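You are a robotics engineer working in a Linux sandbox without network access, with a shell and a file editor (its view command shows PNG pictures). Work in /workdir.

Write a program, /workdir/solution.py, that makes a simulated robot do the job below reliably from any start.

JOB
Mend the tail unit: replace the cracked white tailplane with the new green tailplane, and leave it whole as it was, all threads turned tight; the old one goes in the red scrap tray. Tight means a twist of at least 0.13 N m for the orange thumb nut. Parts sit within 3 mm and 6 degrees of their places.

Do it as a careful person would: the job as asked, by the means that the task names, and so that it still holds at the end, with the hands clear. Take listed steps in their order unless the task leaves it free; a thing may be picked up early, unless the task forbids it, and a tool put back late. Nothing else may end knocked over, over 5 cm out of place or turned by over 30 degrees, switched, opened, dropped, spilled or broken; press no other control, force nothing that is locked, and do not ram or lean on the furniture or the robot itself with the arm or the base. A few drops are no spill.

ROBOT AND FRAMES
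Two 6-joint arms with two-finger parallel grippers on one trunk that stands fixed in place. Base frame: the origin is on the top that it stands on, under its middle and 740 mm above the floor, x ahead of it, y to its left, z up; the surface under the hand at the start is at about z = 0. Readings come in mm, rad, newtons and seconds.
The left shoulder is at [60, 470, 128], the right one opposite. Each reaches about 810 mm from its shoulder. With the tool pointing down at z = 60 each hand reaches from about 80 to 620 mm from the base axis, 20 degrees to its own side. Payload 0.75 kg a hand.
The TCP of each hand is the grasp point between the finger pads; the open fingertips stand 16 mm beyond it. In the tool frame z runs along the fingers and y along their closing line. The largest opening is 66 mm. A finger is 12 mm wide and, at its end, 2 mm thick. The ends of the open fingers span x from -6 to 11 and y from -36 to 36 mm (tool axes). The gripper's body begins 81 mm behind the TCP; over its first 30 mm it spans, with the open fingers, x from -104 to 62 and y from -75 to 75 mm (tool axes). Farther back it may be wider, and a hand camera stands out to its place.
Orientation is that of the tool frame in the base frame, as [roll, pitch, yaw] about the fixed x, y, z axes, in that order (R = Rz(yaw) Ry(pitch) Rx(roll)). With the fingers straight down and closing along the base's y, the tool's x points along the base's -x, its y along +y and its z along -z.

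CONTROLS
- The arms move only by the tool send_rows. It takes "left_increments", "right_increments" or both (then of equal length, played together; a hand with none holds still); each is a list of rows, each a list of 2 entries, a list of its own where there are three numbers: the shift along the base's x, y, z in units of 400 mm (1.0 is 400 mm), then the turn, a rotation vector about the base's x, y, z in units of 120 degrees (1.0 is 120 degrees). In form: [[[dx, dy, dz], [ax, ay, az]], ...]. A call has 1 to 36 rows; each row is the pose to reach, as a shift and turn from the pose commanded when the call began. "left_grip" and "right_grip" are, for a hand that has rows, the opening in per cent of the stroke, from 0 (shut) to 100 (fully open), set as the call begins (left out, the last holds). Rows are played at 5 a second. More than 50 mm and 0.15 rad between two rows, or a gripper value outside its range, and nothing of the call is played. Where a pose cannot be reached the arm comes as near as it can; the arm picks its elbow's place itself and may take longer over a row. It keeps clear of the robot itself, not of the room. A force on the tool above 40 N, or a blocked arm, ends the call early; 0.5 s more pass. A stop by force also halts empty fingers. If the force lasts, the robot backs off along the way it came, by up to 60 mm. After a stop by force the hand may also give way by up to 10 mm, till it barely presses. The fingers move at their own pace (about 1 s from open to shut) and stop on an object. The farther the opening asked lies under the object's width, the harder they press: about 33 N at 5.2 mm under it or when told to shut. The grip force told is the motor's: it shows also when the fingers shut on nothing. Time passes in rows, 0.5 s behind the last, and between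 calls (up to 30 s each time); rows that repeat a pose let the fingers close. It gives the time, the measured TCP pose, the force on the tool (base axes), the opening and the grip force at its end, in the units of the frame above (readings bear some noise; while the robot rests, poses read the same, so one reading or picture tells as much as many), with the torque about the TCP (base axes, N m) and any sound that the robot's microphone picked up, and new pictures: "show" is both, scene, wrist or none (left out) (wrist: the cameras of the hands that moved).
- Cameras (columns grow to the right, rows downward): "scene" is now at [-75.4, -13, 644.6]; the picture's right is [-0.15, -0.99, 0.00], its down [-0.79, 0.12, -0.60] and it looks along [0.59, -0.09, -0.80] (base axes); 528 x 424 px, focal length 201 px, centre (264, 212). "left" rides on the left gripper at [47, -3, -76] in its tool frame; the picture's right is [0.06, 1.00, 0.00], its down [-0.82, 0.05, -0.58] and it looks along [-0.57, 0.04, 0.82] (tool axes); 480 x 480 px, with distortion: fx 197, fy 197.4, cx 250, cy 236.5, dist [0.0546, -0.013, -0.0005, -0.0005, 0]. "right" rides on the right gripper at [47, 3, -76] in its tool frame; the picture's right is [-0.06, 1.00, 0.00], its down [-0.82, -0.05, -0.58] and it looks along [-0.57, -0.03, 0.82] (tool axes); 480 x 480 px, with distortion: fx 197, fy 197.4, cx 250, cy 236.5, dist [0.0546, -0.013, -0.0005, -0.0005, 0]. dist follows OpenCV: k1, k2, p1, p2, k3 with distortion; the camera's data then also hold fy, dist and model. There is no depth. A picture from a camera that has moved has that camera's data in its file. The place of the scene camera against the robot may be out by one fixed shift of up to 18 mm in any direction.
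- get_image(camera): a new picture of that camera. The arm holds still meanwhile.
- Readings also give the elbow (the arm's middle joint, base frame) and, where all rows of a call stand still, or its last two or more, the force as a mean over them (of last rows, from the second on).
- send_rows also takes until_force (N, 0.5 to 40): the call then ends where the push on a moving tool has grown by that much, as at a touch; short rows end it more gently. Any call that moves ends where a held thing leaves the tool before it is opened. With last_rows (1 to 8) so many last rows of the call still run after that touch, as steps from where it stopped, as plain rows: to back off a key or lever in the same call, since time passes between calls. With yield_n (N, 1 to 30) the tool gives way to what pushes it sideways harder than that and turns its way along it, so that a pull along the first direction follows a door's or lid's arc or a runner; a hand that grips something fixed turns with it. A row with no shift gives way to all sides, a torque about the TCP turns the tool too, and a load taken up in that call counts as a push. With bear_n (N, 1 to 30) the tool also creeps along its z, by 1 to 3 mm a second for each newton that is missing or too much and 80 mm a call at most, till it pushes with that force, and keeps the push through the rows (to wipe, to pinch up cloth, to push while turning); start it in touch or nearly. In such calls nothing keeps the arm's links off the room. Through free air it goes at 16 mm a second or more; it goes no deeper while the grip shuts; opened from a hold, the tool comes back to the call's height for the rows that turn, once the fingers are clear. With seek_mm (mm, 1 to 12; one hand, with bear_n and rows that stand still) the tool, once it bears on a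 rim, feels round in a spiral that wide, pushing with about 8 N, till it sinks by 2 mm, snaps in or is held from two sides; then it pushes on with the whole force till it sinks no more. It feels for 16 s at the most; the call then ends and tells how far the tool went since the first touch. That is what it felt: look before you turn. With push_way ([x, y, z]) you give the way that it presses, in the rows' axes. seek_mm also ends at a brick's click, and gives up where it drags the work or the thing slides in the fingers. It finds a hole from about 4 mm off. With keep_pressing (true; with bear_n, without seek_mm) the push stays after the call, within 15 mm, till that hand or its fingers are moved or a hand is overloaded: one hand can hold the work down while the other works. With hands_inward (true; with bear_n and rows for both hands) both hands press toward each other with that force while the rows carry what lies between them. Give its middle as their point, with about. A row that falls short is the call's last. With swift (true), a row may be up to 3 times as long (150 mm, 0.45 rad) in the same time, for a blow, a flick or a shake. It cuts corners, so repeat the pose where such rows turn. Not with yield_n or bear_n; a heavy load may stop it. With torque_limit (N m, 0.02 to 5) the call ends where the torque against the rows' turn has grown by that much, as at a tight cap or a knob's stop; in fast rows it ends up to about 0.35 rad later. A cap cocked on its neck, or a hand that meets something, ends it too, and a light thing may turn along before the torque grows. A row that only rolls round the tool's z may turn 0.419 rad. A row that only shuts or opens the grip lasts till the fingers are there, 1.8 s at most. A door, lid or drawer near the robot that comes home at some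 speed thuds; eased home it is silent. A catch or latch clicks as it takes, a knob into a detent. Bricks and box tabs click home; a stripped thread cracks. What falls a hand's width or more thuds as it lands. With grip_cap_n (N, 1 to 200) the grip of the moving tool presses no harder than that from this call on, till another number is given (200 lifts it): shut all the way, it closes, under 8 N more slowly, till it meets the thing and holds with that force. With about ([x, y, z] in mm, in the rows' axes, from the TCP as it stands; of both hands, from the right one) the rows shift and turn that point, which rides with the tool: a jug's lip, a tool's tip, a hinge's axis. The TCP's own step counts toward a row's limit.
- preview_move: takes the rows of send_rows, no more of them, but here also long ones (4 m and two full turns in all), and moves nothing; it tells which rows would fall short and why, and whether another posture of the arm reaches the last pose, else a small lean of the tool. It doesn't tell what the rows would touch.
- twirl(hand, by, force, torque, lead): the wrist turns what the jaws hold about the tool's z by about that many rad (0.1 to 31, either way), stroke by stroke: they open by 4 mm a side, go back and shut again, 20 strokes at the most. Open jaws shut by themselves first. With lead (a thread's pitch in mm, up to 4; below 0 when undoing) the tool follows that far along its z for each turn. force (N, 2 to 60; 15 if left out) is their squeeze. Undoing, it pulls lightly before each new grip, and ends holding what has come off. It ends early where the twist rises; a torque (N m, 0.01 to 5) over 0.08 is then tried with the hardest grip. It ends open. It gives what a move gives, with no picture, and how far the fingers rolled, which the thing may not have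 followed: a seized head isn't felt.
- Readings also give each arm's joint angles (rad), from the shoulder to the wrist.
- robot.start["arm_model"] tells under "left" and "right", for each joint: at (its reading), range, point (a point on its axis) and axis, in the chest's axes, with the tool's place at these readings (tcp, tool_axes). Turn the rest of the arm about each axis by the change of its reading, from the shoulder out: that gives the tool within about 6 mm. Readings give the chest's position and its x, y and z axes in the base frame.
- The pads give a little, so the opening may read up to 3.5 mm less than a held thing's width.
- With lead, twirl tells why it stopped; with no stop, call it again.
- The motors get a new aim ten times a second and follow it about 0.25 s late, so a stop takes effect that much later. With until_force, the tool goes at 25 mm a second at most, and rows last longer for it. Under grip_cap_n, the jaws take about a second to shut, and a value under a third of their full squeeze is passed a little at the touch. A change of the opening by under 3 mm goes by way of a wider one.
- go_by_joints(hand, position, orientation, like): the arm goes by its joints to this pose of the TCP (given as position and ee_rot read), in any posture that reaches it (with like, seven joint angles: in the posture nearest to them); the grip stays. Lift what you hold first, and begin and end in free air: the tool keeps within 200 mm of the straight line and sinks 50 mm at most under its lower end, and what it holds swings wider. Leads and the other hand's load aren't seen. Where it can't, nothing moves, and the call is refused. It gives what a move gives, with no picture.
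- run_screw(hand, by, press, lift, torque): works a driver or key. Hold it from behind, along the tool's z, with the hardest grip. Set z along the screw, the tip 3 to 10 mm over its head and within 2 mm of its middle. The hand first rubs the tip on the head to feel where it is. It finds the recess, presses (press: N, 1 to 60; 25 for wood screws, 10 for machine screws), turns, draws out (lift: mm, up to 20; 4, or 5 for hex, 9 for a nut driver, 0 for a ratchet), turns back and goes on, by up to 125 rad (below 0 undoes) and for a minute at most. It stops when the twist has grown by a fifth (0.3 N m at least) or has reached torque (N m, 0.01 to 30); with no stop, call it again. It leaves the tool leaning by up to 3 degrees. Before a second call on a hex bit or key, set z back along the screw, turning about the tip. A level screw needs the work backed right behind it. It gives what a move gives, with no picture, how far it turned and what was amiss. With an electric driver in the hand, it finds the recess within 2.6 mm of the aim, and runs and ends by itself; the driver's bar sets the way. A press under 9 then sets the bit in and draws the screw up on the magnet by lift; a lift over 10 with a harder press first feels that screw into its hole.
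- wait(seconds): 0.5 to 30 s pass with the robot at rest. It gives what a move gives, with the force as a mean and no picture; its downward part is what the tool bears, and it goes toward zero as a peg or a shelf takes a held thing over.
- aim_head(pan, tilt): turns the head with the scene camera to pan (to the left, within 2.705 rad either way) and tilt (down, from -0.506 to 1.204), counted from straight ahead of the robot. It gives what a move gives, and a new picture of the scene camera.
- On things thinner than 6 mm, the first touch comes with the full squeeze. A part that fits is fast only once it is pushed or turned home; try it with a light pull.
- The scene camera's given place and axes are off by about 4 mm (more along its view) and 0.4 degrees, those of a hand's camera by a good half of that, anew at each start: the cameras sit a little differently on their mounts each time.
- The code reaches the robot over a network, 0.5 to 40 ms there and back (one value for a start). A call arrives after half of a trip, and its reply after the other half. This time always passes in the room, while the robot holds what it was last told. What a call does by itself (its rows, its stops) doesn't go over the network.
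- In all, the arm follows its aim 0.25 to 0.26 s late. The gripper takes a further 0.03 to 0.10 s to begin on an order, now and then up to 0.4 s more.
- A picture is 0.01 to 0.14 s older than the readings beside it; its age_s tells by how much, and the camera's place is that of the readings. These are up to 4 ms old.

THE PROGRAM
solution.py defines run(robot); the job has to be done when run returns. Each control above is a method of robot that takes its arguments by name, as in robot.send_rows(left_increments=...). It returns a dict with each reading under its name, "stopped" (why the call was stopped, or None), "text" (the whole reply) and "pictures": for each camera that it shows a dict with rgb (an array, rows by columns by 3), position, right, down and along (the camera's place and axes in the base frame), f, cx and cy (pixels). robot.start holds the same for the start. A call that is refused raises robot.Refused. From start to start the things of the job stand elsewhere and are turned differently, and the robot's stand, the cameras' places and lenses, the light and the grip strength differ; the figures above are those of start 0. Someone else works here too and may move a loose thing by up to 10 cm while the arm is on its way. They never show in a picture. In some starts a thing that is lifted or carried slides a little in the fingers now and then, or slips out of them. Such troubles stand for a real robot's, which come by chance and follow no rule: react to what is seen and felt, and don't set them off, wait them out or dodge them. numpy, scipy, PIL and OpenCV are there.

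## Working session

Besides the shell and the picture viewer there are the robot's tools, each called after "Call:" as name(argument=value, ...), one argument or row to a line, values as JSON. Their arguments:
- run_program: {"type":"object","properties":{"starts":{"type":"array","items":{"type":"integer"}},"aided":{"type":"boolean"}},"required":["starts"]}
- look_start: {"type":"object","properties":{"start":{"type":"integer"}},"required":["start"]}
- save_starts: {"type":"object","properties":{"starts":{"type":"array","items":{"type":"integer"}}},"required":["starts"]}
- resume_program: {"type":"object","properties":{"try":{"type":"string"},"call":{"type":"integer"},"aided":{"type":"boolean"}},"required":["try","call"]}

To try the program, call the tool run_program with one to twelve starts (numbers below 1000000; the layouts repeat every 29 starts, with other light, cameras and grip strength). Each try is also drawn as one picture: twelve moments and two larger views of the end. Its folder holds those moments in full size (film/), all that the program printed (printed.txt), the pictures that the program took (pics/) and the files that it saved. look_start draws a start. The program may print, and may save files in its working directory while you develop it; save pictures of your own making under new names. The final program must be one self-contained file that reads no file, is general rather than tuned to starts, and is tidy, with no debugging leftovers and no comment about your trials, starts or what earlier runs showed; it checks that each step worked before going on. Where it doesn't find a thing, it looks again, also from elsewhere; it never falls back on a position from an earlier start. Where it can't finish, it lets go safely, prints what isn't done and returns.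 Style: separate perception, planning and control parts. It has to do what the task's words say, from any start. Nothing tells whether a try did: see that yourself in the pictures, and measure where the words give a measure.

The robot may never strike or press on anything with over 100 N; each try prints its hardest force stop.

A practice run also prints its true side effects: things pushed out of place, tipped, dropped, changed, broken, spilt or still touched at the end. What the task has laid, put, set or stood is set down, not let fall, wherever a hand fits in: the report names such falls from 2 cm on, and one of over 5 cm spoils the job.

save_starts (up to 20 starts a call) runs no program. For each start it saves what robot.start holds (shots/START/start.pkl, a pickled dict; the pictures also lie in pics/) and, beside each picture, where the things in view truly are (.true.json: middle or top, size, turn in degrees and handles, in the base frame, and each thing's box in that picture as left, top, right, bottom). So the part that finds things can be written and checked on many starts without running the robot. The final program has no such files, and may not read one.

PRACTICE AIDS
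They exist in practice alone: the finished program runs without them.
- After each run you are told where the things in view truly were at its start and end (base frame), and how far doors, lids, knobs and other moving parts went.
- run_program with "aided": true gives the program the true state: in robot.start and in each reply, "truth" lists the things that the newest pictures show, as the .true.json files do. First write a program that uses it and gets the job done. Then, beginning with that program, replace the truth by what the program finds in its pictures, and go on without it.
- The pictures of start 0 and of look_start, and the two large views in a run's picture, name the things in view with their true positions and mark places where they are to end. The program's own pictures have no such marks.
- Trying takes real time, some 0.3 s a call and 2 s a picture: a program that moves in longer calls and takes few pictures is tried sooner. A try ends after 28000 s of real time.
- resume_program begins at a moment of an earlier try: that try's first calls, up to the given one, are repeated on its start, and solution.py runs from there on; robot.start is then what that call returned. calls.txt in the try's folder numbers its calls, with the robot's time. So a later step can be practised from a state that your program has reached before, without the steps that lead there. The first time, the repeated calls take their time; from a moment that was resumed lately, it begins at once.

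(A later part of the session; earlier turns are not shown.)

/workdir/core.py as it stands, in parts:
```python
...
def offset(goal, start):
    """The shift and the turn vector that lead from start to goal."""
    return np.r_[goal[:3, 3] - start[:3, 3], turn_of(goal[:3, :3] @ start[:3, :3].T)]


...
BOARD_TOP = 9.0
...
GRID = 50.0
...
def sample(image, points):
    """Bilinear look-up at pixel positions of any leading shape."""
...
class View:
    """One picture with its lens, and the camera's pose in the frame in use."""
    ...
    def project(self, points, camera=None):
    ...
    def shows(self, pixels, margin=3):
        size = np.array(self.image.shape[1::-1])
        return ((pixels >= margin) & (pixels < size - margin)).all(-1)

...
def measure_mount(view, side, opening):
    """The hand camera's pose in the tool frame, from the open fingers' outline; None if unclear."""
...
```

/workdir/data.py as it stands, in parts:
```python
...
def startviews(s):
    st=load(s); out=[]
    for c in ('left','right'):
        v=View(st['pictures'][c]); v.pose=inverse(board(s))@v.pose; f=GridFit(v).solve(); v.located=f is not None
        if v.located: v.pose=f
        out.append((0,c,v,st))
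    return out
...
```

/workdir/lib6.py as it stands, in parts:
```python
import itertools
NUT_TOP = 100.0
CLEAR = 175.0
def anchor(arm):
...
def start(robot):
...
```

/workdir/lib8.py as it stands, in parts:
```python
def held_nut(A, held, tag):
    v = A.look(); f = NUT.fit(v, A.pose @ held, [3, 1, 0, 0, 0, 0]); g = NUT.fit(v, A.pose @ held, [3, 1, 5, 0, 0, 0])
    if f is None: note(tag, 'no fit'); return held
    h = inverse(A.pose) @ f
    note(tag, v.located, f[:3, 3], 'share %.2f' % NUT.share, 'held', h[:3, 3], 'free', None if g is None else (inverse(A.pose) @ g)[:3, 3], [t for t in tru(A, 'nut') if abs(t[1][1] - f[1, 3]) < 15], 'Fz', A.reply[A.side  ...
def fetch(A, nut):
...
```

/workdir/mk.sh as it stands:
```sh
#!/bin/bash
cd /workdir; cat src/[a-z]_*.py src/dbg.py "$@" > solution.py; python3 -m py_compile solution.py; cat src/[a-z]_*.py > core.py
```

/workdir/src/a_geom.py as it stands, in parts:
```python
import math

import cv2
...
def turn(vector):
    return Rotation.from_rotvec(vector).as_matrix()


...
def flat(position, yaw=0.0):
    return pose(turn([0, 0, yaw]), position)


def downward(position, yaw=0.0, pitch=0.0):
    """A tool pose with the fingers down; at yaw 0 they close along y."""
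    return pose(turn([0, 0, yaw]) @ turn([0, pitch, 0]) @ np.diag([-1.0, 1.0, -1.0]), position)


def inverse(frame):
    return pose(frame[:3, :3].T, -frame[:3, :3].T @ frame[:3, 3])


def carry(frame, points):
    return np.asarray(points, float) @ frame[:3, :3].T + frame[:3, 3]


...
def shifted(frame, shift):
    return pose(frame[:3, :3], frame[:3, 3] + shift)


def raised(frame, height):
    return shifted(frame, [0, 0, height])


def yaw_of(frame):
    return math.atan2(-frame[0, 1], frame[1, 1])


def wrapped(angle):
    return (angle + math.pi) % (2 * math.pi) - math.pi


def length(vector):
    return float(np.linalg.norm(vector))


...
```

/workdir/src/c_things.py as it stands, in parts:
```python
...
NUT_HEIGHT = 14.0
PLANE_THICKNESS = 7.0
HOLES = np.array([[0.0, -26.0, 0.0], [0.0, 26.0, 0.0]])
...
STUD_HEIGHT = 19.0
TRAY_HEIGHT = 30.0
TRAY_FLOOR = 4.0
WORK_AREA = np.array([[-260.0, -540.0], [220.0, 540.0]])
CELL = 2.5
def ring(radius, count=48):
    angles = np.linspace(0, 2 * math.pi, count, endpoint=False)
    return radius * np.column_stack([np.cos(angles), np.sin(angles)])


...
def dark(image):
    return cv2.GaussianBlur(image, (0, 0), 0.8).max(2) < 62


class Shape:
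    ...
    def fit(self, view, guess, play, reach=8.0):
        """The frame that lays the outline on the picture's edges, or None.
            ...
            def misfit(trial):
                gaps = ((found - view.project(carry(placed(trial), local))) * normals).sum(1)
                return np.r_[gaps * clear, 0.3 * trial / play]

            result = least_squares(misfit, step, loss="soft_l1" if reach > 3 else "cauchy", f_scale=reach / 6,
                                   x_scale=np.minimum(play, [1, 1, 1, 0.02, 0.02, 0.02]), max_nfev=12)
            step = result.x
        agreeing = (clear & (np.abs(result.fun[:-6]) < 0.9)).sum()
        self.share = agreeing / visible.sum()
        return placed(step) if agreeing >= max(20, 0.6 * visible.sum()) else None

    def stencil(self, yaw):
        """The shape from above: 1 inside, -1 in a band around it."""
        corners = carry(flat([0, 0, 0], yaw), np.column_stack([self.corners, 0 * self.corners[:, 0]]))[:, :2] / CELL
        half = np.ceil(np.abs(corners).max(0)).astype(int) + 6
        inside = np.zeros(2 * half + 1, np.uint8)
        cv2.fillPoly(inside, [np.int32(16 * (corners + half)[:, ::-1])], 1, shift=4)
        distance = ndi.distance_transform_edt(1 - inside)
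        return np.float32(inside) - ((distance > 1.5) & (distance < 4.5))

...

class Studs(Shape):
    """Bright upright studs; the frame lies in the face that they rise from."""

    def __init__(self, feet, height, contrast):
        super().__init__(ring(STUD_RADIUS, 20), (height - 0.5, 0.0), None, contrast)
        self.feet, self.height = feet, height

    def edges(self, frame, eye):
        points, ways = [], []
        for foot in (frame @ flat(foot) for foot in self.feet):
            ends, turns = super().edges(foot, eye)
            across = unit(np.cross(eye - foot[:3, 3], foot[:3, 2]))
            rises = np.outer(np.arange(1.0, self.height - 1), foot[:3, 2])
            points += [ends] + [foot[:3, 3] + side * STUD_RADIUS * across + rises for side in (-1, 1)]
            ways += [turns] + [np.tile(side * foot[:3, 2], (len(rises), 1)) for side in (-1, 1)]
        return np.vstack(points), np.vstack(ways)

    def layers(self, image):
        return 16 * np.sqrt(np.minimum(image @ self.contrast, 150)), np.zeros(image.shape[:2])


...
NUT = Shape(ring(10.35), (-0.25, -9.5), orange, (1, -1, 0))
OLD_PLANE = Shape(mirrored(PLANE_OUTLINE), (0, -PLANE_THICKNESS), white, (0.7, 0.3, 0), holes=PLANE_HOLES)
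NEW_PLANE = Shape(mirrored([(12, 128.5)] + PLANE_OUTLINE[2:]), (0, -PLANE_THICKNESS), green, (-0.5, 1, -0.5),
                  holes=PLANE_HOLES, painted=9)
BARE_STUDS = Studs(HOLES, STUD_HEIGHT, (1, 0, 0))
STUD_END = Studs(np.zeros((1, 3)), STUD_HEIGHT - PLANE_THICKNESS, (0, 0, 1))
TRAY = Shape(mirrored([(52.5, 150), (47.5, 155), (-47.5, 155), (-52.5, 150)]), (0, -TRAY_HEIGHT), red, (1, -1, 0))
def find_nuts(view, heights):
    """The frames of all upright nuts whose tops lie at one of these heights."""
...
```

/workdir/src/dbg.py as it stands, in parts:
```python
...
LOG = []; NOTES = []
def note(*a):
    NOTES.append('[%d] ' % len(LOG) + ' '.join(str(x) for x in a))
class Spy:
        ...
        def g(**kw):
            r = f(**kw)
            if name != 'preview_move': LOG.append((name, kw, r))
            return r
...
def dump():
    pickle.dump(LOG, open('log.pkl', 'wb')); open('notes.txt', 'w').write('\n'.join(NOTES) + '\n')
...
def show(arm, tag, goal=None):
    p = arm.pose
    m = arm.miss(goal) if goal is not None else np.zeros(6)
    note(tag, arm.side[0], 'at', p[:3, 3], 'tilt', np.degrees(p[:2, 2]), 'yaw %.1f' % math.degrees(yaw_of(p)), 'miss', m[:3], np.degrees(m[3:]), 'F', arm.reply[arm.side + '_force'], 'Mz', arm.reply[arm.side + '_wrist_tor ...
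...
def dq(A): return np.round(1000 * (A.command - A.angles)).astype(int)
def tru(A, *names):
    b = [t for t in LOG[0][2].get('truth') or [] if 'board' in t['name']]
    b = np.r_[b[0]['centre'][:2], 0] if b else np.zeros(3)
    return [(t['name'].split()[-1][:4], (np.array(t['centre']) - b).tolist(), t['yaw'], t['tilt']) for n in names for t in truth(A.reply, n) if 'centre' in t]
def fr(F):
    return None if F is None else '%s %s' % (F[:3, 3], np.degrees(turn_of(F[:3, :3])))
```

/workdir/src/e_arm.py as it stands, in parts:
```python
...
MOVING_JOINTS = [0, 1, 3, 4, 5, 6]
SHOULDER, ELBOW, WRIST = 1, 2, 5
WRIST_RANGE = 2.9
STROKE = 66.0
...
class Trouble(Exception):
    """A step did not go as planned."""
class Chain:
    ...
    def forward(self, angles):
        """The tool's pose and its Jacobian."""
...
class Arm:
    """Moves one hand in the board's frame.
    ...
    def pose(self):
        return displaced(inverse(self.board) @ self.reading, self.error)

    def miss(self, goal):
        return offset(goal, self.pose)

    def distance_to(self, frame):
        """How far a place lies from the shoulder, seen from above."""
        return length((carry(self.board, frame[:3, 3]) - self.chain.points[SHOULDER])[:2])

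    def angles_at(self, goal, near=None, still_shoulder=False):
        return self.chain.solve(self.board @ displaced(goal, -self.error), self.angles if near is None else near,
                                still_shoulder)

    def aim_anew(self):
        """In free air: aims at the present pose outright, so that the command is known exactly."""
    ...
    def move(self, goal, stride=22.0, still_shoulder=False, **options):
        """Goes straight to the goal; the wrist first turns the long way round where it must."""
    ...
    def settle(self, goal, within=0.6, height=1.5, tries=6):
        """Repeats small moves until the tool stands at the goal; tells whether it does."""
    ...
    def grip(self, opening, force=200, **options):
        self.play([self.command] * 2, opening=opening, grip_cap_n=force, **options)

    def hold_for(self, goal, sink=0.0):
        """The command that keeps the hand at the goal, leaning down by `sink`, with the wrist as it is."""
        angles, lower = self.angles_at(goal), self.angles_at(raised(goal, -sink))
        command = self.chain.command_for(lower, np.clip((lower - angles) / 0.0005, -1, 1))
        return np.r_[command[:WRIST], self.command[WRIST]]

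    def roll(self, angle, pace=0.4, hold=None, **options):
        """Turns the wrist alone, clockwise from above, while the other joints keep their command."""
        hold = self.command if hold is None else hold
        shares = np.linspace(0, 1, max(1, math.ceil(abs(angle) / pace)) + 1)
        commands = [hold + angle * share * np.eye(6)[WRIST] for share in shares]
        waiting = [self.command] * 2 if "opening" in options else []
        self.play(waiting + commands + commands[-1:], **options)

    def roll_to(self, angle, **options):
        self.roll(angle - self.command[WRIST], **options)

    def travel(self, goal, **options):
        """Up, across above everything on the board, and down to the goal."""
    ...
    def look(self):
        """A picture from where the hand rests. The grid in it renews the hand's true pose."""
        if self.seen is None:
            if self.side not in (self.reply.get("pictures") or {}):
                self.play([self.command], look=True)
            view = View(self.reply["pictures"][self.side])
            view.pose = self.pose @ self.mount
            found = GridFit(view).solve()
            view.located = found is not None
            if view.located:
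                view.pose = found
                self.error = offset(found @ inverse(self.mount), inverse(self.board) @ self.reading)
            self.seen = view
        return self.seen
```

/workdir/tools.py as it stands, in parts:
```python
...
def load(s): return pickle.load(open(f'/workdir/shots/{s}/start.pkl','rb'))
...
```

View /workdir/tmp/s.png

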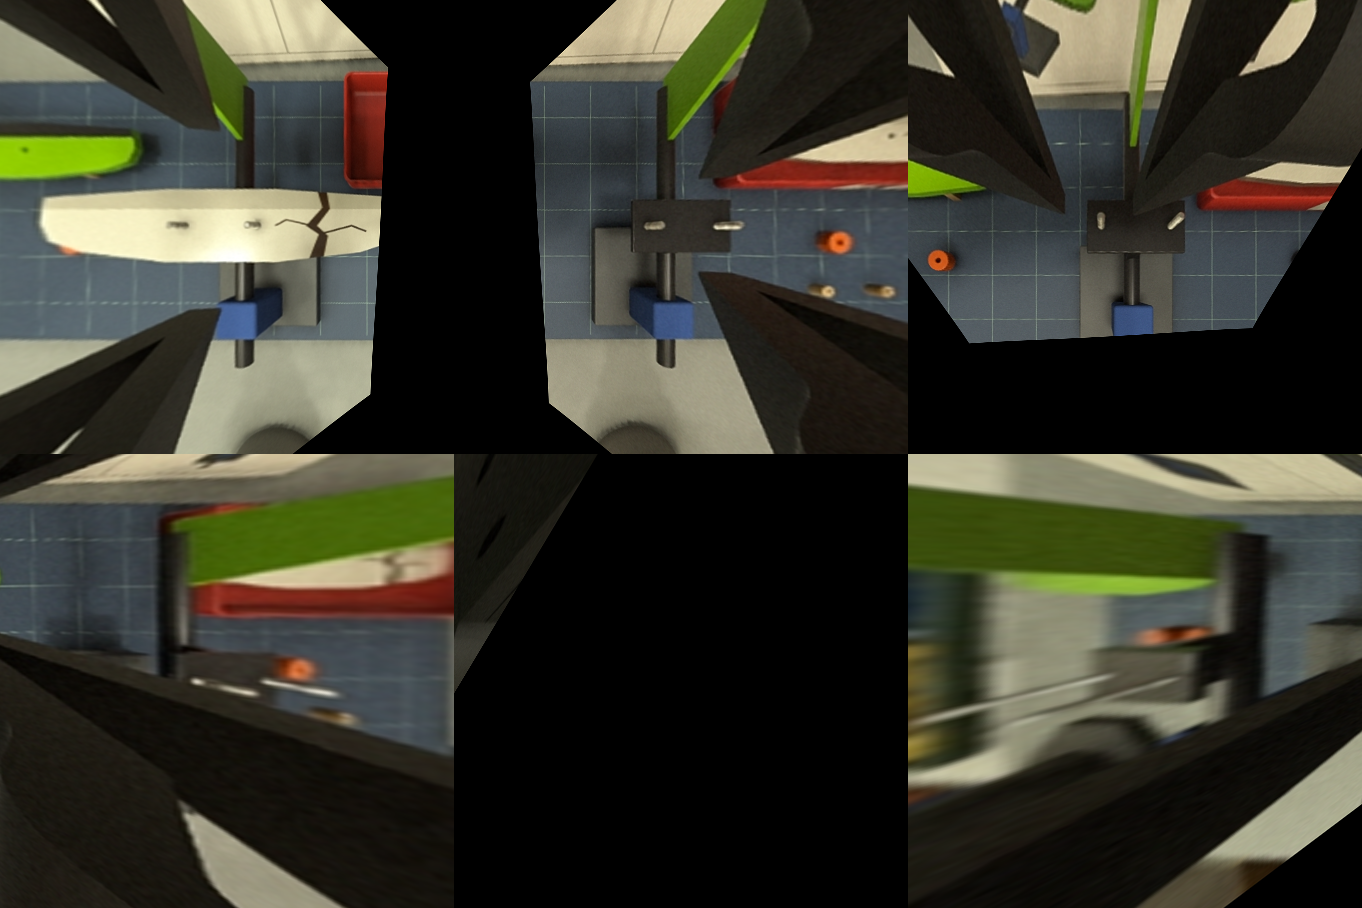

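```bash
cd /workdir && python3 - <<'EOF'
s=open('src/c_things.py').read()
a=s.index('    def stencil('); b=s.index('class Studs')
s=s[:a]+'''    def stencils(self, yaw):
        """The shape from above, and a band around it, as weights."""
        corners = carry(flat([0, 0, 0], yaw), np.column_stack([self.corners, 0 * self.corners[:, 0]]))[:, :2] / CELL
        half = np.ceil(np.abs(corners).max(0)).astype(int) + 6
        inside = np.zeros(2 * half + 1, np.uint8)
        cv2.fillPoly(inside, [np.int32(16 * (corners + half)[:, ::-1])], 1, shift=4)
        distance = ndi.distance_transform_edt(1 - inside)
        band = (distance > 1.5) & (distance < 4.5)
        return np.float32(inside / inside.sum()), np.float32(band / band.sum())

    def search(self, view, heights):
        """The rough frame at which the shape lies level anywhere in the picture, or None."""
        colour = self.colour(view.image)
        evidence = np.float32(colour) - (~colour & ~dark(view.image))
        xs, ys = (np.arange(low, high, CELL) for low, high in WORK_AREA.T)
        best, found = 0.3, None
        for height in heights:
            pixels = view.project(np.stack(np.meshgrid(xs, ys, [height], indexing="ij"), -1)[:, :, 0])
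            above = np.float32(sample(evidence, pixels) * view.shows(pixels))
            for yaw in np.radians(np.arange(-180, 180, 5)):
                inside, band = (cv2.filter2D(above, -1, weights, borderType=cv2.BORDER_CONSTANT)
                                for weights in self.stencils(yaw))
                scores = np.minimum(inside, -band) + 0.2 * (inside - band)
                row, column = np.unravel_index(scores.argmax(), scores.shape)
                if scores[row, column] > best:
                    best, found = scores[row, column], flat([xs[row], ys[column], height], yaw)
        self.score = best  #D
        return found


'''+s[b:]
s=s.replace("        self.share = agreeing / visible.sum()\n","        self.share = agreeing / visible.sum()\n")
s+='''

def nut_pair(view, height):
    """The frame between two nuts that stand as far apart as the studs, or None."""
    for one, other in itertools.combinations(find_nuts(view, [height]), 2):
        apart = (one - other)[:3, 3] * np.sign((one - other)[1, 3])
        if abs(length(apart) - length(HOLES[1] - HOLES[0])) < 3:
            return flat((one + other)[:3, 3] / 2, math.atan2(-apart[0], apart[1]))
    return None


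def is_bare(view, spot, radius):
    """Whether the picture shows nothing but board around this spot."""
    disc = np.vstack([ring(share * radius, 24) for share in (0.2, 0.4, 0.6, 0.8, 1.0)]) + spot[:2, 3]
    pixels = view.project(np.column_stack([disc, np.full(len(disc), BOARD_TOP)]))
    colours = sample(ndi.median_filter(view.image, (5, 5, 1)), pixels)
    return (view.shows(pixels) & (colours[:, 2] > colours[:, 0]) & (colours[:, 2] > 0.8 * colours[:, 1])).mean() > 0.97
'''
open('src/c_things.py','w').write(s)
s=open('src/a_geom.py').read()
s=s.replace("import math\n","import itertools\nimport math\n",1)
open('src/a_geom.py','w').write(s)
EOF
cat > src/d_plan.py <<'EOF'


# ----------------------------------------------------------------------------
# Planning: grasps, places and the choice of the arm (in the board's frame)
# ----------------------------------------------------------------------------

SADDLE_TOP = 79.0
PLANE_TOP = SADDLE_TOP + PLANE_THICKNESS
NUT_TOP = PLANE_TOP + NUT_HEIGHT
PITCH = 0.8
THREAD = 6 * 2 * math.pi
CLEAR_HEIGHT = 175.0
NUT_OPENING = 34.0


def over(thing, height, yaw=0.0):
    """The tool pose with the fingers straight down, this far above a thing's top."""
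    return downward(thing[:3, 3] + [0, 0, height], yaw)


def home(arm):
    return downward([20, 280 * arm.sign, 230])


def lookouts(arm):
    """Poses from which the hand's camera sees its half of the board and the table around it."""
    return [downward([x, y * arm.sign, 260]) for x, y in ((-70, 230), (20, 260), (0, 100), (-130, 100), (-130, 330))]


def nearest_arm(arms, *places):
    return min(arms, key=lambda arm: max(arm.distance_to(place) for place in places))


def parking_spots(arm):
    """Places for a nut on the arm's side of the board, the best first."""
    return [flat([x, y * arm.sign, BOARD_TOP + NUT_HEIGHT]) for x in (-35, -100, 30) for y in (200, 260, 320)]


def strain(arm, *poses):
    """How near the arm comes to its limits at these poses and when lifted clear above them."""
    worst = 0.0
    for goal in poses + tuple(raised(goal, CLEAR_HEIGHT - goal[2, 3]) for goal in poses):
        angles = arm.angles_at(goal)
        worst = max(worst, 1.1 - angles[ELBOW], abs(wrapped(angles[WRIST])) - 2.5)
    return worst


def plane_grasp(arms, plane, target):
    """The arm, and its tool pose in the plane's frame, that can take a plane to the target.

    The fingers span the chord beside the boom. The hand leans outward, which lengthens its reach.
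    """
    options = []
    for arm, end, lean in itertools.product(arms, (1, -1), (0.25, 0.4, 0.55)):
        grasp = pose(turn([-end * lean, 0, 0]), [0, 16 * end, 5.5]) @ downward([0, 0, 0], -end * math.pi / 2)
        cost = 10 * strain(arm, plane @ grasp, target @ grasp) + lean + (end * arm.sign * target[1, 1] < 0)
        options.append((cost, arm, grasp))
    return min(options, key=lambda option: option[0])[1:]


def tray_place(tray, plane):
    """Where a plane lies in the middle of the tray, turned as little as possible."""
    yaw = yaw_of(plane) + wrapped(2 * (yaw_of(tray) - yaw_of(plane))) / 2
    return flat(tray[:3, 3] + [0, 0, TRAY_FLOOR + PLANE_THICKNESS - TRAY_HEIGHT], yaw)
EOF
sed -i '/^CLEAR_HEIGHT = 175.0/d' src/e_arm.py
cat > src/f_job.py <<'EOF'


# ----------------------------------------------------------------------------
# Control: the job, step by step
# ----------------------------------------------------------------------------

LEVEL = [8, 8, 0, 0, 0, 0.1]
UPRIGHT = [5, 5, 0, 0, 0, 0]
PLANE_IN_HAND = [1.5, 6, 2, 0.15, 0.03, 0.02]
NUT_DEPTH = 4.0
TIGHT = 0.18


class Job:
    def __init__(self, robot):
        self.robot = robot
        self.arms = [Arm(robot, "left"), Arm(robot, "right")]
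        self.saddle = self.tray = self.old_plane = self.new_plane = None
        self.nuts = []
        self.screwed = [THREAD, THREAD]

    # Looking

    def anchor(self, arm):
        """Ties the arm's view of the grid to the cell in which the two nuts stand."""
        for place in [None] + lookouts(arm):
            if place is not None:
                arm.travel(place, look=True)
            pair = nut_pair(arm.look(), NUT_TOP) if arm.look().located else None
            if pair is not None:
                cell = np.r_[GRID * np.round((pair[:2, 3] - STUDS_ON_BOARD) / GRID), 0]
                arm.shift_board(cell)
                return shifted(pair, -cell - [0, 0, NUT_TOP - SADDLE_TOP])
        raise Trouble("the tail unit is not in sight")

    def survey(self):
        board = flat(np.r_[sum(arm.reading[:2, 3] for arm in self.arms) / 2, 0])
        for arm in self.arms:
            mount = measure_mount(View(self.robot.start["pictures"][arm.side]), arm.side, arm.opening)
            arm.mount = arm.mount if mount is None else mount
            arm.board = board
            arm.aim_anew()
            self.saddle = self.anchor(arm)
            board = arm.board
            arm.travel(home(arm))
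            note(arm.side, 'mount', mount is not None, 'board', board[:2, 3], arm.error, fr(self.saddle))  #D
        self.nuts = [self.stud(number, NUT_HEIGHT) for number in (0, 1)]
        self.old_plane = raised(self.saddle, PLANE_THICKNESS)

    def stud(self, number, height=0.0):
        """The place on a stud this far above the plane."""
        return self.saddle @ flat(HOLES[number] + [0, 0, PLANE_THICKNESS + height])

    def see(self, arm, shape, guess, play, reach=8.0):
        """A thing's frame, from a picture taken where the hand rests."""
        found = shape.fit(arm.look(), guess, play, reach)
        note('  see', NAMES[shape], arm.side[0], arm.look().located, fr(found), 'share %.2f' % getattr(shape, 'share', 0), near_truth(arm, shape, guess))  #D
        if found is None:
            raise Trouble("a thing is not where it was expected")
        return found

    def search(self, arms, shape, heights, near):
        """Looks for a flat thing from one lookout after the other, the nearest first."""
        places = [(arm, place) for arm in arms for place in lookouts(arm)]
        for arm, place in sorted(places, key=lambda item: length(item[1][:2, 3] - near[:2])):
            self.use(arm).travel(place, look=True)
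            rough = shape.search(arm.look(), heights)
            found = None if rough is None else shape.fit(arm.look(), rough, LEVEL)
            note('  search', NAMES[shape], arm.side[0], arm.look().located, fr(rough), '%.2f' % shape.score, fr(found))  #D
            if found is not None:
                return found
        raise Trouble("a thing is nowhere in sight")

    # Moving

    def use(self, arm):
        """Takes the other hand out of the way."""
        for other in self.arms:
            if other is not arm and length(other.miss(home(other))[:3]) > 30:
                other.travel(home(other))
        return arm

    def lower_over_studs(self, arm, seat, rise, held, locate):
        """Lowers a held thing to its seat. `rise` is its height above the seat when it meets the studs' tips."""
        for _ in range(8):
            hover = raised(seat, rise + 1.5)
            arm.move(hover @ inverse(held), stride=6, look=True)
            held = locate(held)
            goal = hover @ inverse(held)
            arm.settle(goal, within=0.3, height=0.7)
            show(arm, 'hover', goal)  #D
            arm.move(raised(goal, -7), stride=1.5, still_shoulder=True)
            show(arm, 'probe', goal)  #D
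            if arm.miss(goal)[2] > 3.3:
                arm.move(seat @ inverse(held), stride=3, look=True)
                return locate(held)
            arm.move(raised(goal, 4), stride=3)
        raise Trouble("it does not go over the studs")

    # The nuts

    def face_nut(self, arm, nut, home):
        """Brings the open fingers round a nut, leaning toward where it belongs."""
        toward = (home - nut)[:3, 3] * [1, 1, 0]
        goal = over(shifted(nut, toward * min(1.0, 0.7 / max(length(toward), 0.01))), NUT_DEPTH, yaw_of(arm.pose))
        arm.settle(goal, within=1.0, height=1.3)
        return goal

    def clasp_nut(self, arm, force=200):
        arm.grip(0, force)
        if not 17 < arm.opening < 22:
            raise Trouble("the nut is not between the fingers")

    def unscrew(self, number):
        arm = self.use(nearest_arm(self.arms, self.nuts[number]))
        arm.travel(over(self.nuts[number], 75), opening=NUT_OPENING)
        arm.roll_to(WRIST_RANGE, look=True)
        nut = self.see(arm, NUT, self.nuts[number], UPRIGHT)
        arm.move(over(nut, 25, yaw_of(arm.pose)), look=True)
        nut = home = self.see(arm, NUT, nut, UPRIGHT)
        while True:
            goal = self.face_nut(arm, nut, home)
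            self.clasp_nut(arm, 25)
            hold = arm.hold_for(goal)
            if self.screwed[number] >= THREAD:
                arm.roll(-0.5, pace=0.06, hold=hold)
                hold = None
            arm.roll_to(-WRIST_RANGE, hold=hold)
            show(arm, 'undone', goal)  #D
            self.screwed[number] -= 2 * WRIST_RANGE
            nut[2, 3] = NUT_TOP + PITCH * (THREAD - max(self.screwed[number], 0)) / (2 * math.pi)
            if self.screwed[number] < -3:
                break
            arm.roll_to(WRIST_RANGE, opening=NUT_OPENING, look=True)
            nut = self.nuts[number] = self.see(arm, NUT, nut, UPRIGHT)
        held = inverse(arm.pose) @ flat(nut[:3, 3], yaw_of(arm.pose))
        arm.move(raised(arm.pose, 14), stride=4, look=True)
        self.old_plane = self.see(arm, OLD_PLANE, self.old_plane, [3, 3, 3, 0.05, 0.05, 0.05])
        return arm, held

    def park(self, arm, number, held):
        for spot in parking_spots(arm):
            arm.travel(raised(spot, CLEAR_HEIGHT - 30) @ inverse(held), look=True)
            note('  bare', spot[:2, 3], is_bare(arm.look(), spot, 32))  #D
            if is_bare(arm.look(), spot, 32):
                break
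        arm.move(raised(spot, 15) @ inverse(held), look=True)
        held = self.nut_in_hand(arm, held)
        arm.move(raised(spot, -0.5) @ inverse(held), stride=4)
        show(arm, 'parked', spot @ inverse(held))  #D
        arm.grip(NUT_OPENING)
        arm.move(raised(arm.pose, 35), stride=10, look=True)
        self.nuts[number] = self.see(arm, NUT, spot, UPRIGHT)

    def nut_in_hand(self, arm, held):
        arm.look()
        note('  free', fr(inverse(arm.pose) @ self.see(arm, NUT, arm.pose @ held, [3, 1, 5, 0, 0, 0])), held[:3, 3])  #D
        return inverse(arm.pose) @ self.see(arm, NUT, arm.pose @ held, [3, 1, 0, 0, 0, 0])

    def take_off_nut(self, number):
        arm, held = self.unscrew(number)
        self.park(arm, number, held)

    def pick_nut(self, arm, number):
        arm.travel(over(self.nuts[number], 110), opening=NUT_OPENING, look=True)
        nut = self.see(arm, NUT, self.nuts[number], UPRIGHT)
        arm.move(over(nut, 25), look=True)
        nut = self.see(arm, NUT, nut, UPRIGHT)
        arm.move(over(nut, NUT_DEPTH), stride=5)
        arm.settle(over(nut, NUT_DEPTH), within=0.8, height=1.0)
        self.clasp_nut(arm)
        return self.nut_in_hand(arm, inverse(arm.pose) @ nut)

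    def put_on_nut(self, number):
        stud = self.stud(number)
        arm = self.use(nearest_arm(self.arms, self.nuts[number], stud))
        held = self.pick_nut(arm, number)
        arm.travel(over(shifted(stud, [14, 0, 0]), 50), look=True)
        stud = flat(self.see(arm, STUD_END, stud, UPRIGHT, 4)[:3, 3])
        loose = NUT_HEIGHT + PITCH * THREAD / (2 * math.pi)
        held = self.lower_over_studs(arm, raised(stud, loose - 1), STUD_HEIGHT - PLANE_THICKNESS + NUT_HEIGHT - loose + 1,
                                     held, lambda guess: self.nut_in_hand(arm, guess))
        self.nuts[number] = raised(stud, loose)
        self.screwed[number] = 0.0
        self.screw_on(arm, number)

    def regrip(self, arm, number, home):
        """Opens, turns the wrist back and takes the nut again; returns the command that bears down on it."""
        arm.roll_to(-WRIST_RANGE, opening=NUT_OPENING, look=True)
        self.nuts[number][2, 3] = NUT_TOP + PITCH * max(THREAD - self.screwed[number], 0) / (2 * math.pi)
        self.nuts[number] = self.see(arm, NUT, self.nuts[number], UPRIGHT)
        goal = self.face_nut(arm, self.nuts[number], home)
        self.clasp_nut(arm)
        return arm.hold_for(goal, sink=1.0)

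    def screw_on(self, arm, number):
        home = self.nuts[number].copy()
        while self.screwed[number] < THREAD - 3.1:
            hold = self.regrip(arm, number, home)
            angle = min(2 * WRIST_RANGE, THREAD - 3 - self.screwed[number])
            arm.roll(angle, hold=hold)
            self.screwed[number] += angle
            show(arm, 'screwed')  #D
        hold, twists = self.regrip(arm, number, home), []
        for _ in range(120):
            if arm.command[WRIST] > WRIST_RANGE - 0.2:
                hold = self.regrip(arm, number, home)
            idle = np.median(twists[:9]) if len(twists) > 8 else 0.04
            if len(twists) > 2 and np.mean(twists[-3:]) - idle > TIGHT:
                break
            step = 0.05 if len(twists) > 1 and np.mean(twists[-2:]) - idle > 0.05 else 0.2
            arm.roll(step, pace=step / 3, hold=hold)
            hold = None
            self.screwed[number] += step
            twists.append(arm.twist)
            note('   step %.2f' % (self.screwed[number] - THREAD), arm.twist, dq(arm)[WRIST], arm.pose[:3, 3], arm.opening)  #D
        else:
            raise Trouble("the nut does not come tight")
        arm.grip(NUT_OPENING)
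        arm.move(raised(arm.pose, 40), stride=10, look=True)
        self.new_plane = self.see(arm, NEW_PLANE, self.new_plane, LEVEL)
        self.saddle = raised(self.new_plane, -PLANE_THICKNESS)

    # The planes

    def pick_plane(self, arm, grasp, shape, plane):
        arm.travel(raised(plane @ grasp, CLEAR_HEIGHT - plane[2, 3]), opening=STROKE, look=True)
        plane = self.see(arm, shape, plane, LEVEL)
        arm.move(raised(plane @ grasp, 30), look=True)
        plane = self.see(arm, shape, plane, LEVEL)
        arm.move(plane @ grasp, stride=7)
        arm.settle(plane @ grasp, within=1.0, height=1.2)
        arm.grip(0, look=True)
        if not 47 < arm.opening < 54:
            raise Trouble("the plane is not between the fingers")
        held = self.plane_in_hand(arm, shape, inverse(arm.pose) @ plane)
        arm.move(raised(arm.pose, 32), stride=3, look=True)
        return self.plane_in_hand(arm, shape, held)

    def plane_in_hand(self, arm, shape, held):
        arm.look()
        found = inverse(arm.pose) @ self.see(arm, shape, arm.pose @ held, PLANE_IN_HAND)
        note('  slid', fr(inverse(held) @ found))  #D
        return found

    def scrap_old_plane(self):
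        self.tray = self.search(self.arms, TRAY, [BOARD_TOP + TRAY_HEIGHT], home(self.arms[1])[:3, 3])
        arm, grasp = plane_grasp(self.arms, self.old_plane, tray_place(self.tray, self.old_plane))
        note('grasp', arm.side, fr(grasp))  #D
        held = self.pick_plane(self.use(arm), grasp, OLD_PLANE, self.old_plane)
        self.saddle = raised(self.old_plane, -PLANE_THICKNESS)
        for height in (CLEAR_HEIGHT - 20, 45):
            goal = raised(tray_place(self.tray, self.old_plane), height) @ inverse(held)
            arm.travel(goal, look=True) if height > 100 else arm.move(goal, look=True)
            held = self.plane_in_hand(arm, OLD_PLANE, held)
            self.tray = self.see(arm, TRAY, self.tray, LEVEL)
        place = tray_place(self.tray, self.old_plane)
        arm.move(raised(place, 2) @ inverse(held), stride=6)
        show(arm, 'in tray', place @ inverse(held))  #D
        arm.grip(60)
        arm.move(raised(arm.pose, 60), stride=10, look=True)
        self.old_plane = self.see(arm, OLD_PLANE, place, [8, 8, 3, 0.05, 0.05, 0.1])

    def fit_new_plane(self):
        self.new_plane = self.search(self.arms, NEW_PLANE, [36.0], home(self.arms[0])[:3, 3])
        seat = raised(self.saddle, PLANE_THICKNESS)
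        arm, grasp = plane_grasp(self.arms, self.new_plane, seat)
        note('grasp', arm.side, fr(grasp))  #D
        held = self.pick_plane(self.use(arm), grasp, NEW_PLANE, self.new_plane)
        arm.travel(seat @ flat([-52, -25, 55]) @ inverse(held), look=True)
        self.saddle = self.see(arm, BARE_STUDS, self.saddle, LEVEL, 5)
        held = self.plane_in_hand(arm, NEW_PLANE, held)
        seat = raised(self.saddle, PLANE_THICKNESS)
        arm.move(raised(seat, STUD_HEIGHT + 12) @ inverse(held), stride=10)
        held = self.lower_over_studs(arm, seat, STUD_HEIGHT, held,
                                     lambda guess: self.plane_in_hand(arm, NEW_PLANE, guess))
        arm.grip(STROKE)
        arm.move(raised(arm.pose, 40), stride=8, look=True)
        self.new_plane = self.see(arm, NEW_PLANE, seat, [3, 3, 5, 0.1, 0.1, 0.1])
        self.saddle = flat(self.new_plane[:3, 3] * [1, 1, 0] + [0, 0, SADDLE_TOP], yaw_of(self.new_plane))
        self.new_plane = raised(self.saddle, PLANE_THICKNESS)

    def run(self):
        self.survey()
        for step in (lambda: self.take_off_nut(0), lambda: self.take_off_nut(1), self.scrap_old_plane,
                     self.fit_new_plane, lambda: self.put_on_nut(0), lambda: self.put_on_nut(1)):
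            step()
            note('STEP DONE', self.arms[0].reply['clock'], self.arms[1].reply['clock'])  #D
            snapshot(self)  #D
        self.use(None)
EOF
python3 - <<'EOF'
s=open('/workdir/src/e_arm.py').read()
s=s.replace('''    def distance_to(''','''    def shift_board(self, cell):
        """Moves the board's frame by whole grid cells, and takes the hand's misplacement into it."""
        self.board = shifted(self.board, cell - self.error[:3])
        self.error[:3] = 0
        self.seen = None

    def distance_to(''')
open('/workdir/src/e_arm.py','w').write(s)
s=open('/workdir/src/d_plan.py').read()
s=s.replace("SADDLE_TOP = 79.0\n","STUDS_ON_BOARD = np.array([-20.0, 0.0])\nSADDLE_TOP = 79.0\n")
open('/workdir/src/d_plan.py','w').write(s)
s=open('/workdir/src/dbg.py').read()
s+='''NAMES = {NUT: 'nut', OLD_PLANE: 'white', NEW_PLANE: 'green', TRAY: 'tray', BARE_STUDS: 'boom', STUD_END: 'boom '}
def near_truth(A, shape, guess):
    t = tru(A, NAMES[shape].strip())
    return min(t, key=lambda x: length(np.array(x[1]) - guess[:3, 3]))[1:] if t else None
def snapshot(job):
    d = {k: v for k, v in job.__dict__.items() if k not in ('robot', 'arms')}
    d['arms'] = [{k: getattr(a, k) for k in ('board', 'mount', 'error')} for a in job.arms]
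    SNAPS.append((len(LOG) - 1, pickle.loads(pickle.dumps(d)))); pickle.dump(SNAPS, open('snaps.pkl', 'wb'))
SNAPS = []
'''
open('/workdir/src/dbg.py','w').write(s)
EOF
cat > full.py <<'EOF'
def experiment(robot):
    Job(robot).run()
EOF
./mk.sh full.py; cat > t27.py <<'EOF'
from data import *
import time
for s in (0,3,4,9):
    st=load(s); arms=[]
    class R: start=st
    for c in ('left','right'):
        a=Arm(R,c); a.board=board(s); arms.append(a)
    for pl,tg in ((flat([-20,0,86]),flat([75,-235,20])),(flat([55,250,36]),flat([-20,0,86]))):
        t=time.time(); a,g=plane_grasp(arms,pl,tg); print(s,a.side,g[:3,3],g[:3,2],strain(a,pl@g,tg@g),a.angles_at(pl@g),a.angles_at(tg@g),'%.2f'%(time.time()-t))
    for a in arms: print([round(strain(a,p),2) for p in lookouts(a)+[home(a)]], [round(a.angles_at(p)[ELBOW],2) for p in lookouts(a)+[home(a)]])
    for i,c,v,r in startviews(s):
        for sh,h in ((OLD_PLANE,86),(NEW_PLANE,36),(TRAY,39)):
            t=time.time(); f=sh.search(v,[h]); g=None if f is None else sh.fit(v,f,[8,8,0,0,0,0.1]); print('   ',c,h,None if f is None else (f[:3,3],round(np.degrees(yaw_of(f)))),'%.2f'%sh.score,None if g is None else (g[:3,3],round(np.degrees(yaw_of(g)),1),round(sh.share,2)),'%.2f'%(time.time()-t))
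EOF
python3 t27.py
```

```text
0 right [  0.  -16.    5.5] [ 0.    0.25 -0.97] 0.0 [ 1.09  0.4   1.5   0.13  1.03 -0.54] [ 0.51  0.2   2.06  0.31  0.78 -1.28] 0.12
0 left [ 0.  16.   5.5] [ 0.   -0.25 -0.97] 0.0 [0.5  0.1  2.14 0.31 0.81 1.28] [1.09 0.4  1.5  0.13 1.03 0.54] 0.12
[0.0, 0.0, np.float64(0.02), 0.0, 0.0, 0.0] [np.float64(1.71), np.float64(1.58), np.float64(1.08), np.float64(1.35), np.float64(2.01), np.float64(1.73)]
[0.0, 0.0, np.float64(0.02), 0.0, 0.0, 0.0] [np.float64(1.71), np.float64(1.59), np.float64(1.08), np.float64(1.36), np.float64(2.01), np.float64(1.73)]
    left 86 (array([-20.,   0.,  86.]), 0) 1.06 (array([-20.24,  -0.87,  86.  ]), np.float64(-0.0), np.float64(0.8)) 0.63
    left 36 (array([ 42.5, 297.5,  36. ]), 170) 0.67 None 0.68
    left 39 (array([  60., -200.,   39.]), -170) 0.62 None 0.78
    right 86 (array([-17.5,  -5. ,  86. ]), 0) 0.77 None 0.67
    right 36 (array([152.5,  80. ,  36. ]), 130) 0.31 (array([146.85,  77.19,  36.  ]), np.float64(130.3), np.float64(0.65)) 0.67
    right 39 (array([  70. , -237.5,   39. ]), -180) 1.15 (array([  75.43, -235.18,   39.  ]), np.float64(180.0), np.float64(0.88)) 0.68
3 right [  0.  -16.    5.5] [ 0.    0.25 -0.97] 0.0 [ 0.94  0.35  1.58  0.17  1.02 -0.71] [ 0.32  0.27  1.96  0.31  0.86 -1.45] 0.12
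3 right [  0.  -16.    5.5] [ 0.    0.25 -0.97] 0.0 [ 1.04  0.77  2.19 -0.15  5.17 -0.35] [ 0.94  0.35  1.58  0.17  1.02 -0.71] 0.13
[0.0, 0.0, np.float64(0.75), np.float64(0.09), 0.0, 0.0] [np.float64(1.46), np.float64(1.29), np.float64(0.35), np.float64(1.01), np.float64(1.85), np.float64(1.46)]
[0.0, 0.0, 0.0, 0.0, 0.0, 0.0] [np.float64(1.73), np.float64(1.54), np.float64(1.14), np.float64(1.48), np.float64(2.0), np.float64(1.67)]
    left 86 (array([-20.,   0.,  86.]), 0) 1.05 (array([-20.18,  -0.71,  86.  ]), np.float64(-0.0), np.float64(0.78)) 0.66
    left 36 (array([ 55., 245.,  36.]), 0) 0.84 (array([ 55.2 , 249.22,  36.  ]), np.float64(0.1), np.float64(1.0)) 0.66
    left 39 (array([  70. , -182.5,   39. ]), -175) 0.56 (array([  75.21, -191.94,   39.  ]), np.float64(179.0), np.float64(0.62)) 0.69
    right 86 (array([-20., -10.,  86.]), 0) 0.99 (array([-19.95,  -0.33,  86.  ]), np.float64(0.1), np.float64(0.7)) 0.63
    right 36 (array([ 57.5, 212.5,  36. ]), 0) 0.37 (array([ 54.88, 254.85,  36.  ]), np.float64(0.1), np.float64(1.0)) 0.63
    right 39 (array([  72.5, -230. ,   39. ]), -180) 0.94 (array([  75.7 , -235.12,   39.  ]), np.float64(-179.5), np.float64(0.75)) 0.63
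4 left [ 0.  16.   5.5] [ 0.   -0.25 -0.97] 0.0 [0.94 0.35 1.58 0.17 1.02 0.71] [ 1.01  0.66  2.07 -0.17  5.58  0.34] 0.12
4 left [ 0.  16.   5.5] [ 0.   -0.25 -0.97] 0.0 [0.3  0.17 2.04 0.31 0.88 1.46] [0.94 0.35 1.58 0.17 1.02 0.71] 0.12
[0.0, 0.0, 0.0, 0.0, 0.0, 0.0] [np.float64(1.73), np.float64(1.53), np.float64(1.14), np.float64(1.48), np.float64(2.0), np.float64(1.67)]
[0.0, 0.0, np.float64(0.75), np.float64(0.09), 0.0, 0.0] [np.float64(1.46), np.float64(1.29), np.float64(0.35), np.float64(1.01), np.float64(1.85), np.float64(1.46)]
    left 86 (array([-20. ,   2.5,  86. ]), 0) 0.97 (array([-19.98,  -0.99,  86.  ]), np.float64(-0.1), np.float64(0.77)) 0.59
    left 36 (array([ 40., 175.,  36.]), -165) 0.38 None 0.61
    left 39 (array([  75. , -132.5,   39. ]), -180) 0.49 None 0.62
    right 86 (array([-20., -10.,  86.]), 0) 0.83 (array([-19.9 ,  -8.17,  86.  ]), np.float64(-0.2), np.float64(0.61)) 0.59
    right 36 None 0.30 None 0.57
    right 39 (array([  70., -230.,   39.]), -180) 1.05 (array([  76.67, -235.16,   39.  ]), np.float64(-179.9), np.float64(0.72)) 0.61
9 left [ 0.  16.   5.5] [ 0.   -0.25 -0.97] 0.0 [1.19 0.33 1.6  0.11 0.98 0.43] [ 1.17  0.6   1.93 -0.24  5.93  0.1 ] 0.12
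9 left [ 0.  16.   5.5] [ 0.   -0.25 -0.97] 0.0 [ 0.58 -0.02  2.3   0.31  0.75  1.2 ] [1.19 0.33 1.6  0.11 0.98 0.43] 0.11
[0.0, 0.0, 0.0, 0.0, 0.0, 0.0] [np.float64(1.79), np.float64(1.71), np.float64(1.22), np.float64(1.4), np.float64(2.05), np.float64(1.86)]
[0.0, 0.0, 0.0, 0.0, 0.0, 0.0] [np.float64(1.79), np.float64(1.71), np.float64(1.22), np.float64(1.4), np.float64(2.05), np.float64(1.86)]
    left 86 (array([167.5, 140. ,  86. ]), 160) 0.49 None 0.59
    left 36 (array([ 57.5, 250. ,  36. ]), 0) 0.89 (array([ 54.68, 249.04,  36.  ]), np.float64(0.0), np.float64(0.95)) 0.60
    left 39 (array([  85. , -212.5,   39. ]), -175) 0.37 None 0.62
    right 86 (array([147.5, -37.5,  86. ]), -175) 0.68 None 0.59
    right 36 None 0.30 None 0.57
    right 39 (array([  75., -230.,   39.]), -180) 1.07 (array([  74.65, -235.13,   39.  ]), np.float64(-180.0), np.float64(1.0)) 0.62
```

```bash
cd /workdir && python3 - <<'EOF'
s=open('src/d_plan.py').read()
s=s.replace('''        worst = max(worst, 1.1 - angles[ELBOW], abs(wrapped(angles[WRIST])) - 2.5)
''','''        short = length(offset(arm.board @ goal, arm.chain.forward(angles)[0])[:3]) / 30 - 1
        worst = max(worst, short, 1.1 - angles[ELBOW], abs(angles[BEND] - 1.1) - 0.9, abs(wrapped(angles[WRIST])) - 2.5)
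''')
s=s.replace("((-70, 230), (20, 260), (0, 100), (-130, 100), (-130, 330))","((0, 250), (-70, 230), (-50, 130), (-130, 130), (-130, 330))")
open('src/d_plan.py','w').write(s)
s=open('src/e_arm.py').read()
s=s.replace("SHOULDER, ELBOW, WRIST = 1, 2, 5","SHOULDER, ELBOW, BEND, WRIST = 1, 2, 4, 5")
open('src/e_arm.py','w').write(s)
s=open('src/c_things.py').read()
s=s.replace("best, found = 0.3, None","best, found = 0.75, None")
open('src/c_things.py','w').write(s)
s=open('src/f_job.py').read()
s=s.replace("for place in [None] + lookouts(arm):","for place in [None] + lookouts(arm)[2:] + lookouts(arm)[:2]:")
open('src/f_job.py','w').write(s)
EOF
./mk.sh full.py; python3 t27.py | grep -v "^    " | cut -c1-150 | grep -v float
```

```text
0 right [  0.  -16.    5.5] [ 0.    0.25 -0.97] 0.0 [ 1.09  0.4   1.5   0.13  1.03 -0.54] [ 0.51  0.2   2.06  0.31  0.78 -1.28] 0.15
0 left [ 0.  16.   5.5] [ 0.   -0.25 -0.97] 0.0 [0.5  0.1  2.14 0.31 0.81 1.28] [1.09 0.4  1.5  0.13 1.03 0.54] 0.14
3 right [  0.  -16.    5.5] [ 0.    0.25 -0.97] 0.0 [ 0.94  0.35  1.58  0.17  1.02 -0.71] [ 0.32  0.27  1.96  0.31  0.86 -1.45] 0.13
3 left [ 0.  16.   5.5] [ 0.   -0.52 -0.85] 0.0 [0.42 0.26 2.   0.74 0.79 1.66] [0.99 0.49 1.42 0.41 0.79 0.8 ] 0.13
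4 right [  0.  -16.    5.5] [ 0.    0.52 -0.85] 0.0 [ 0.99  0.49  1.42  0.41  0.79 -0.8 ] [ 0.43  0.36  1.91  0.74  0.77 -1.66] 0.12
4 left [ 0.  16.   5.5] [ 0.   -0.25 -0.97] 0.0 [0.3  0.17 2.04 0.31 0.88 1.46] [0.94 0.35 1.58 0.17 1.02 0.71] 0.12
9 right [  0.  -16.    5.5] [ 0.    0.25 -0.97] 0.0 [ 1.19  0.33  1.6   0.11  0.98 -0.43] [ 0.59  0.09  2.23  0.32  0.71 -1.21] 0.12
9 left [ 0.  16.   5.5] [ 0.   -0.25 -0.97] 0.0 [ 0.58 -0.02  2.3   0.31  0.75  1.2 ] [1.19 0.33 1.6  0.11 0.98 0.43] 0.11
```

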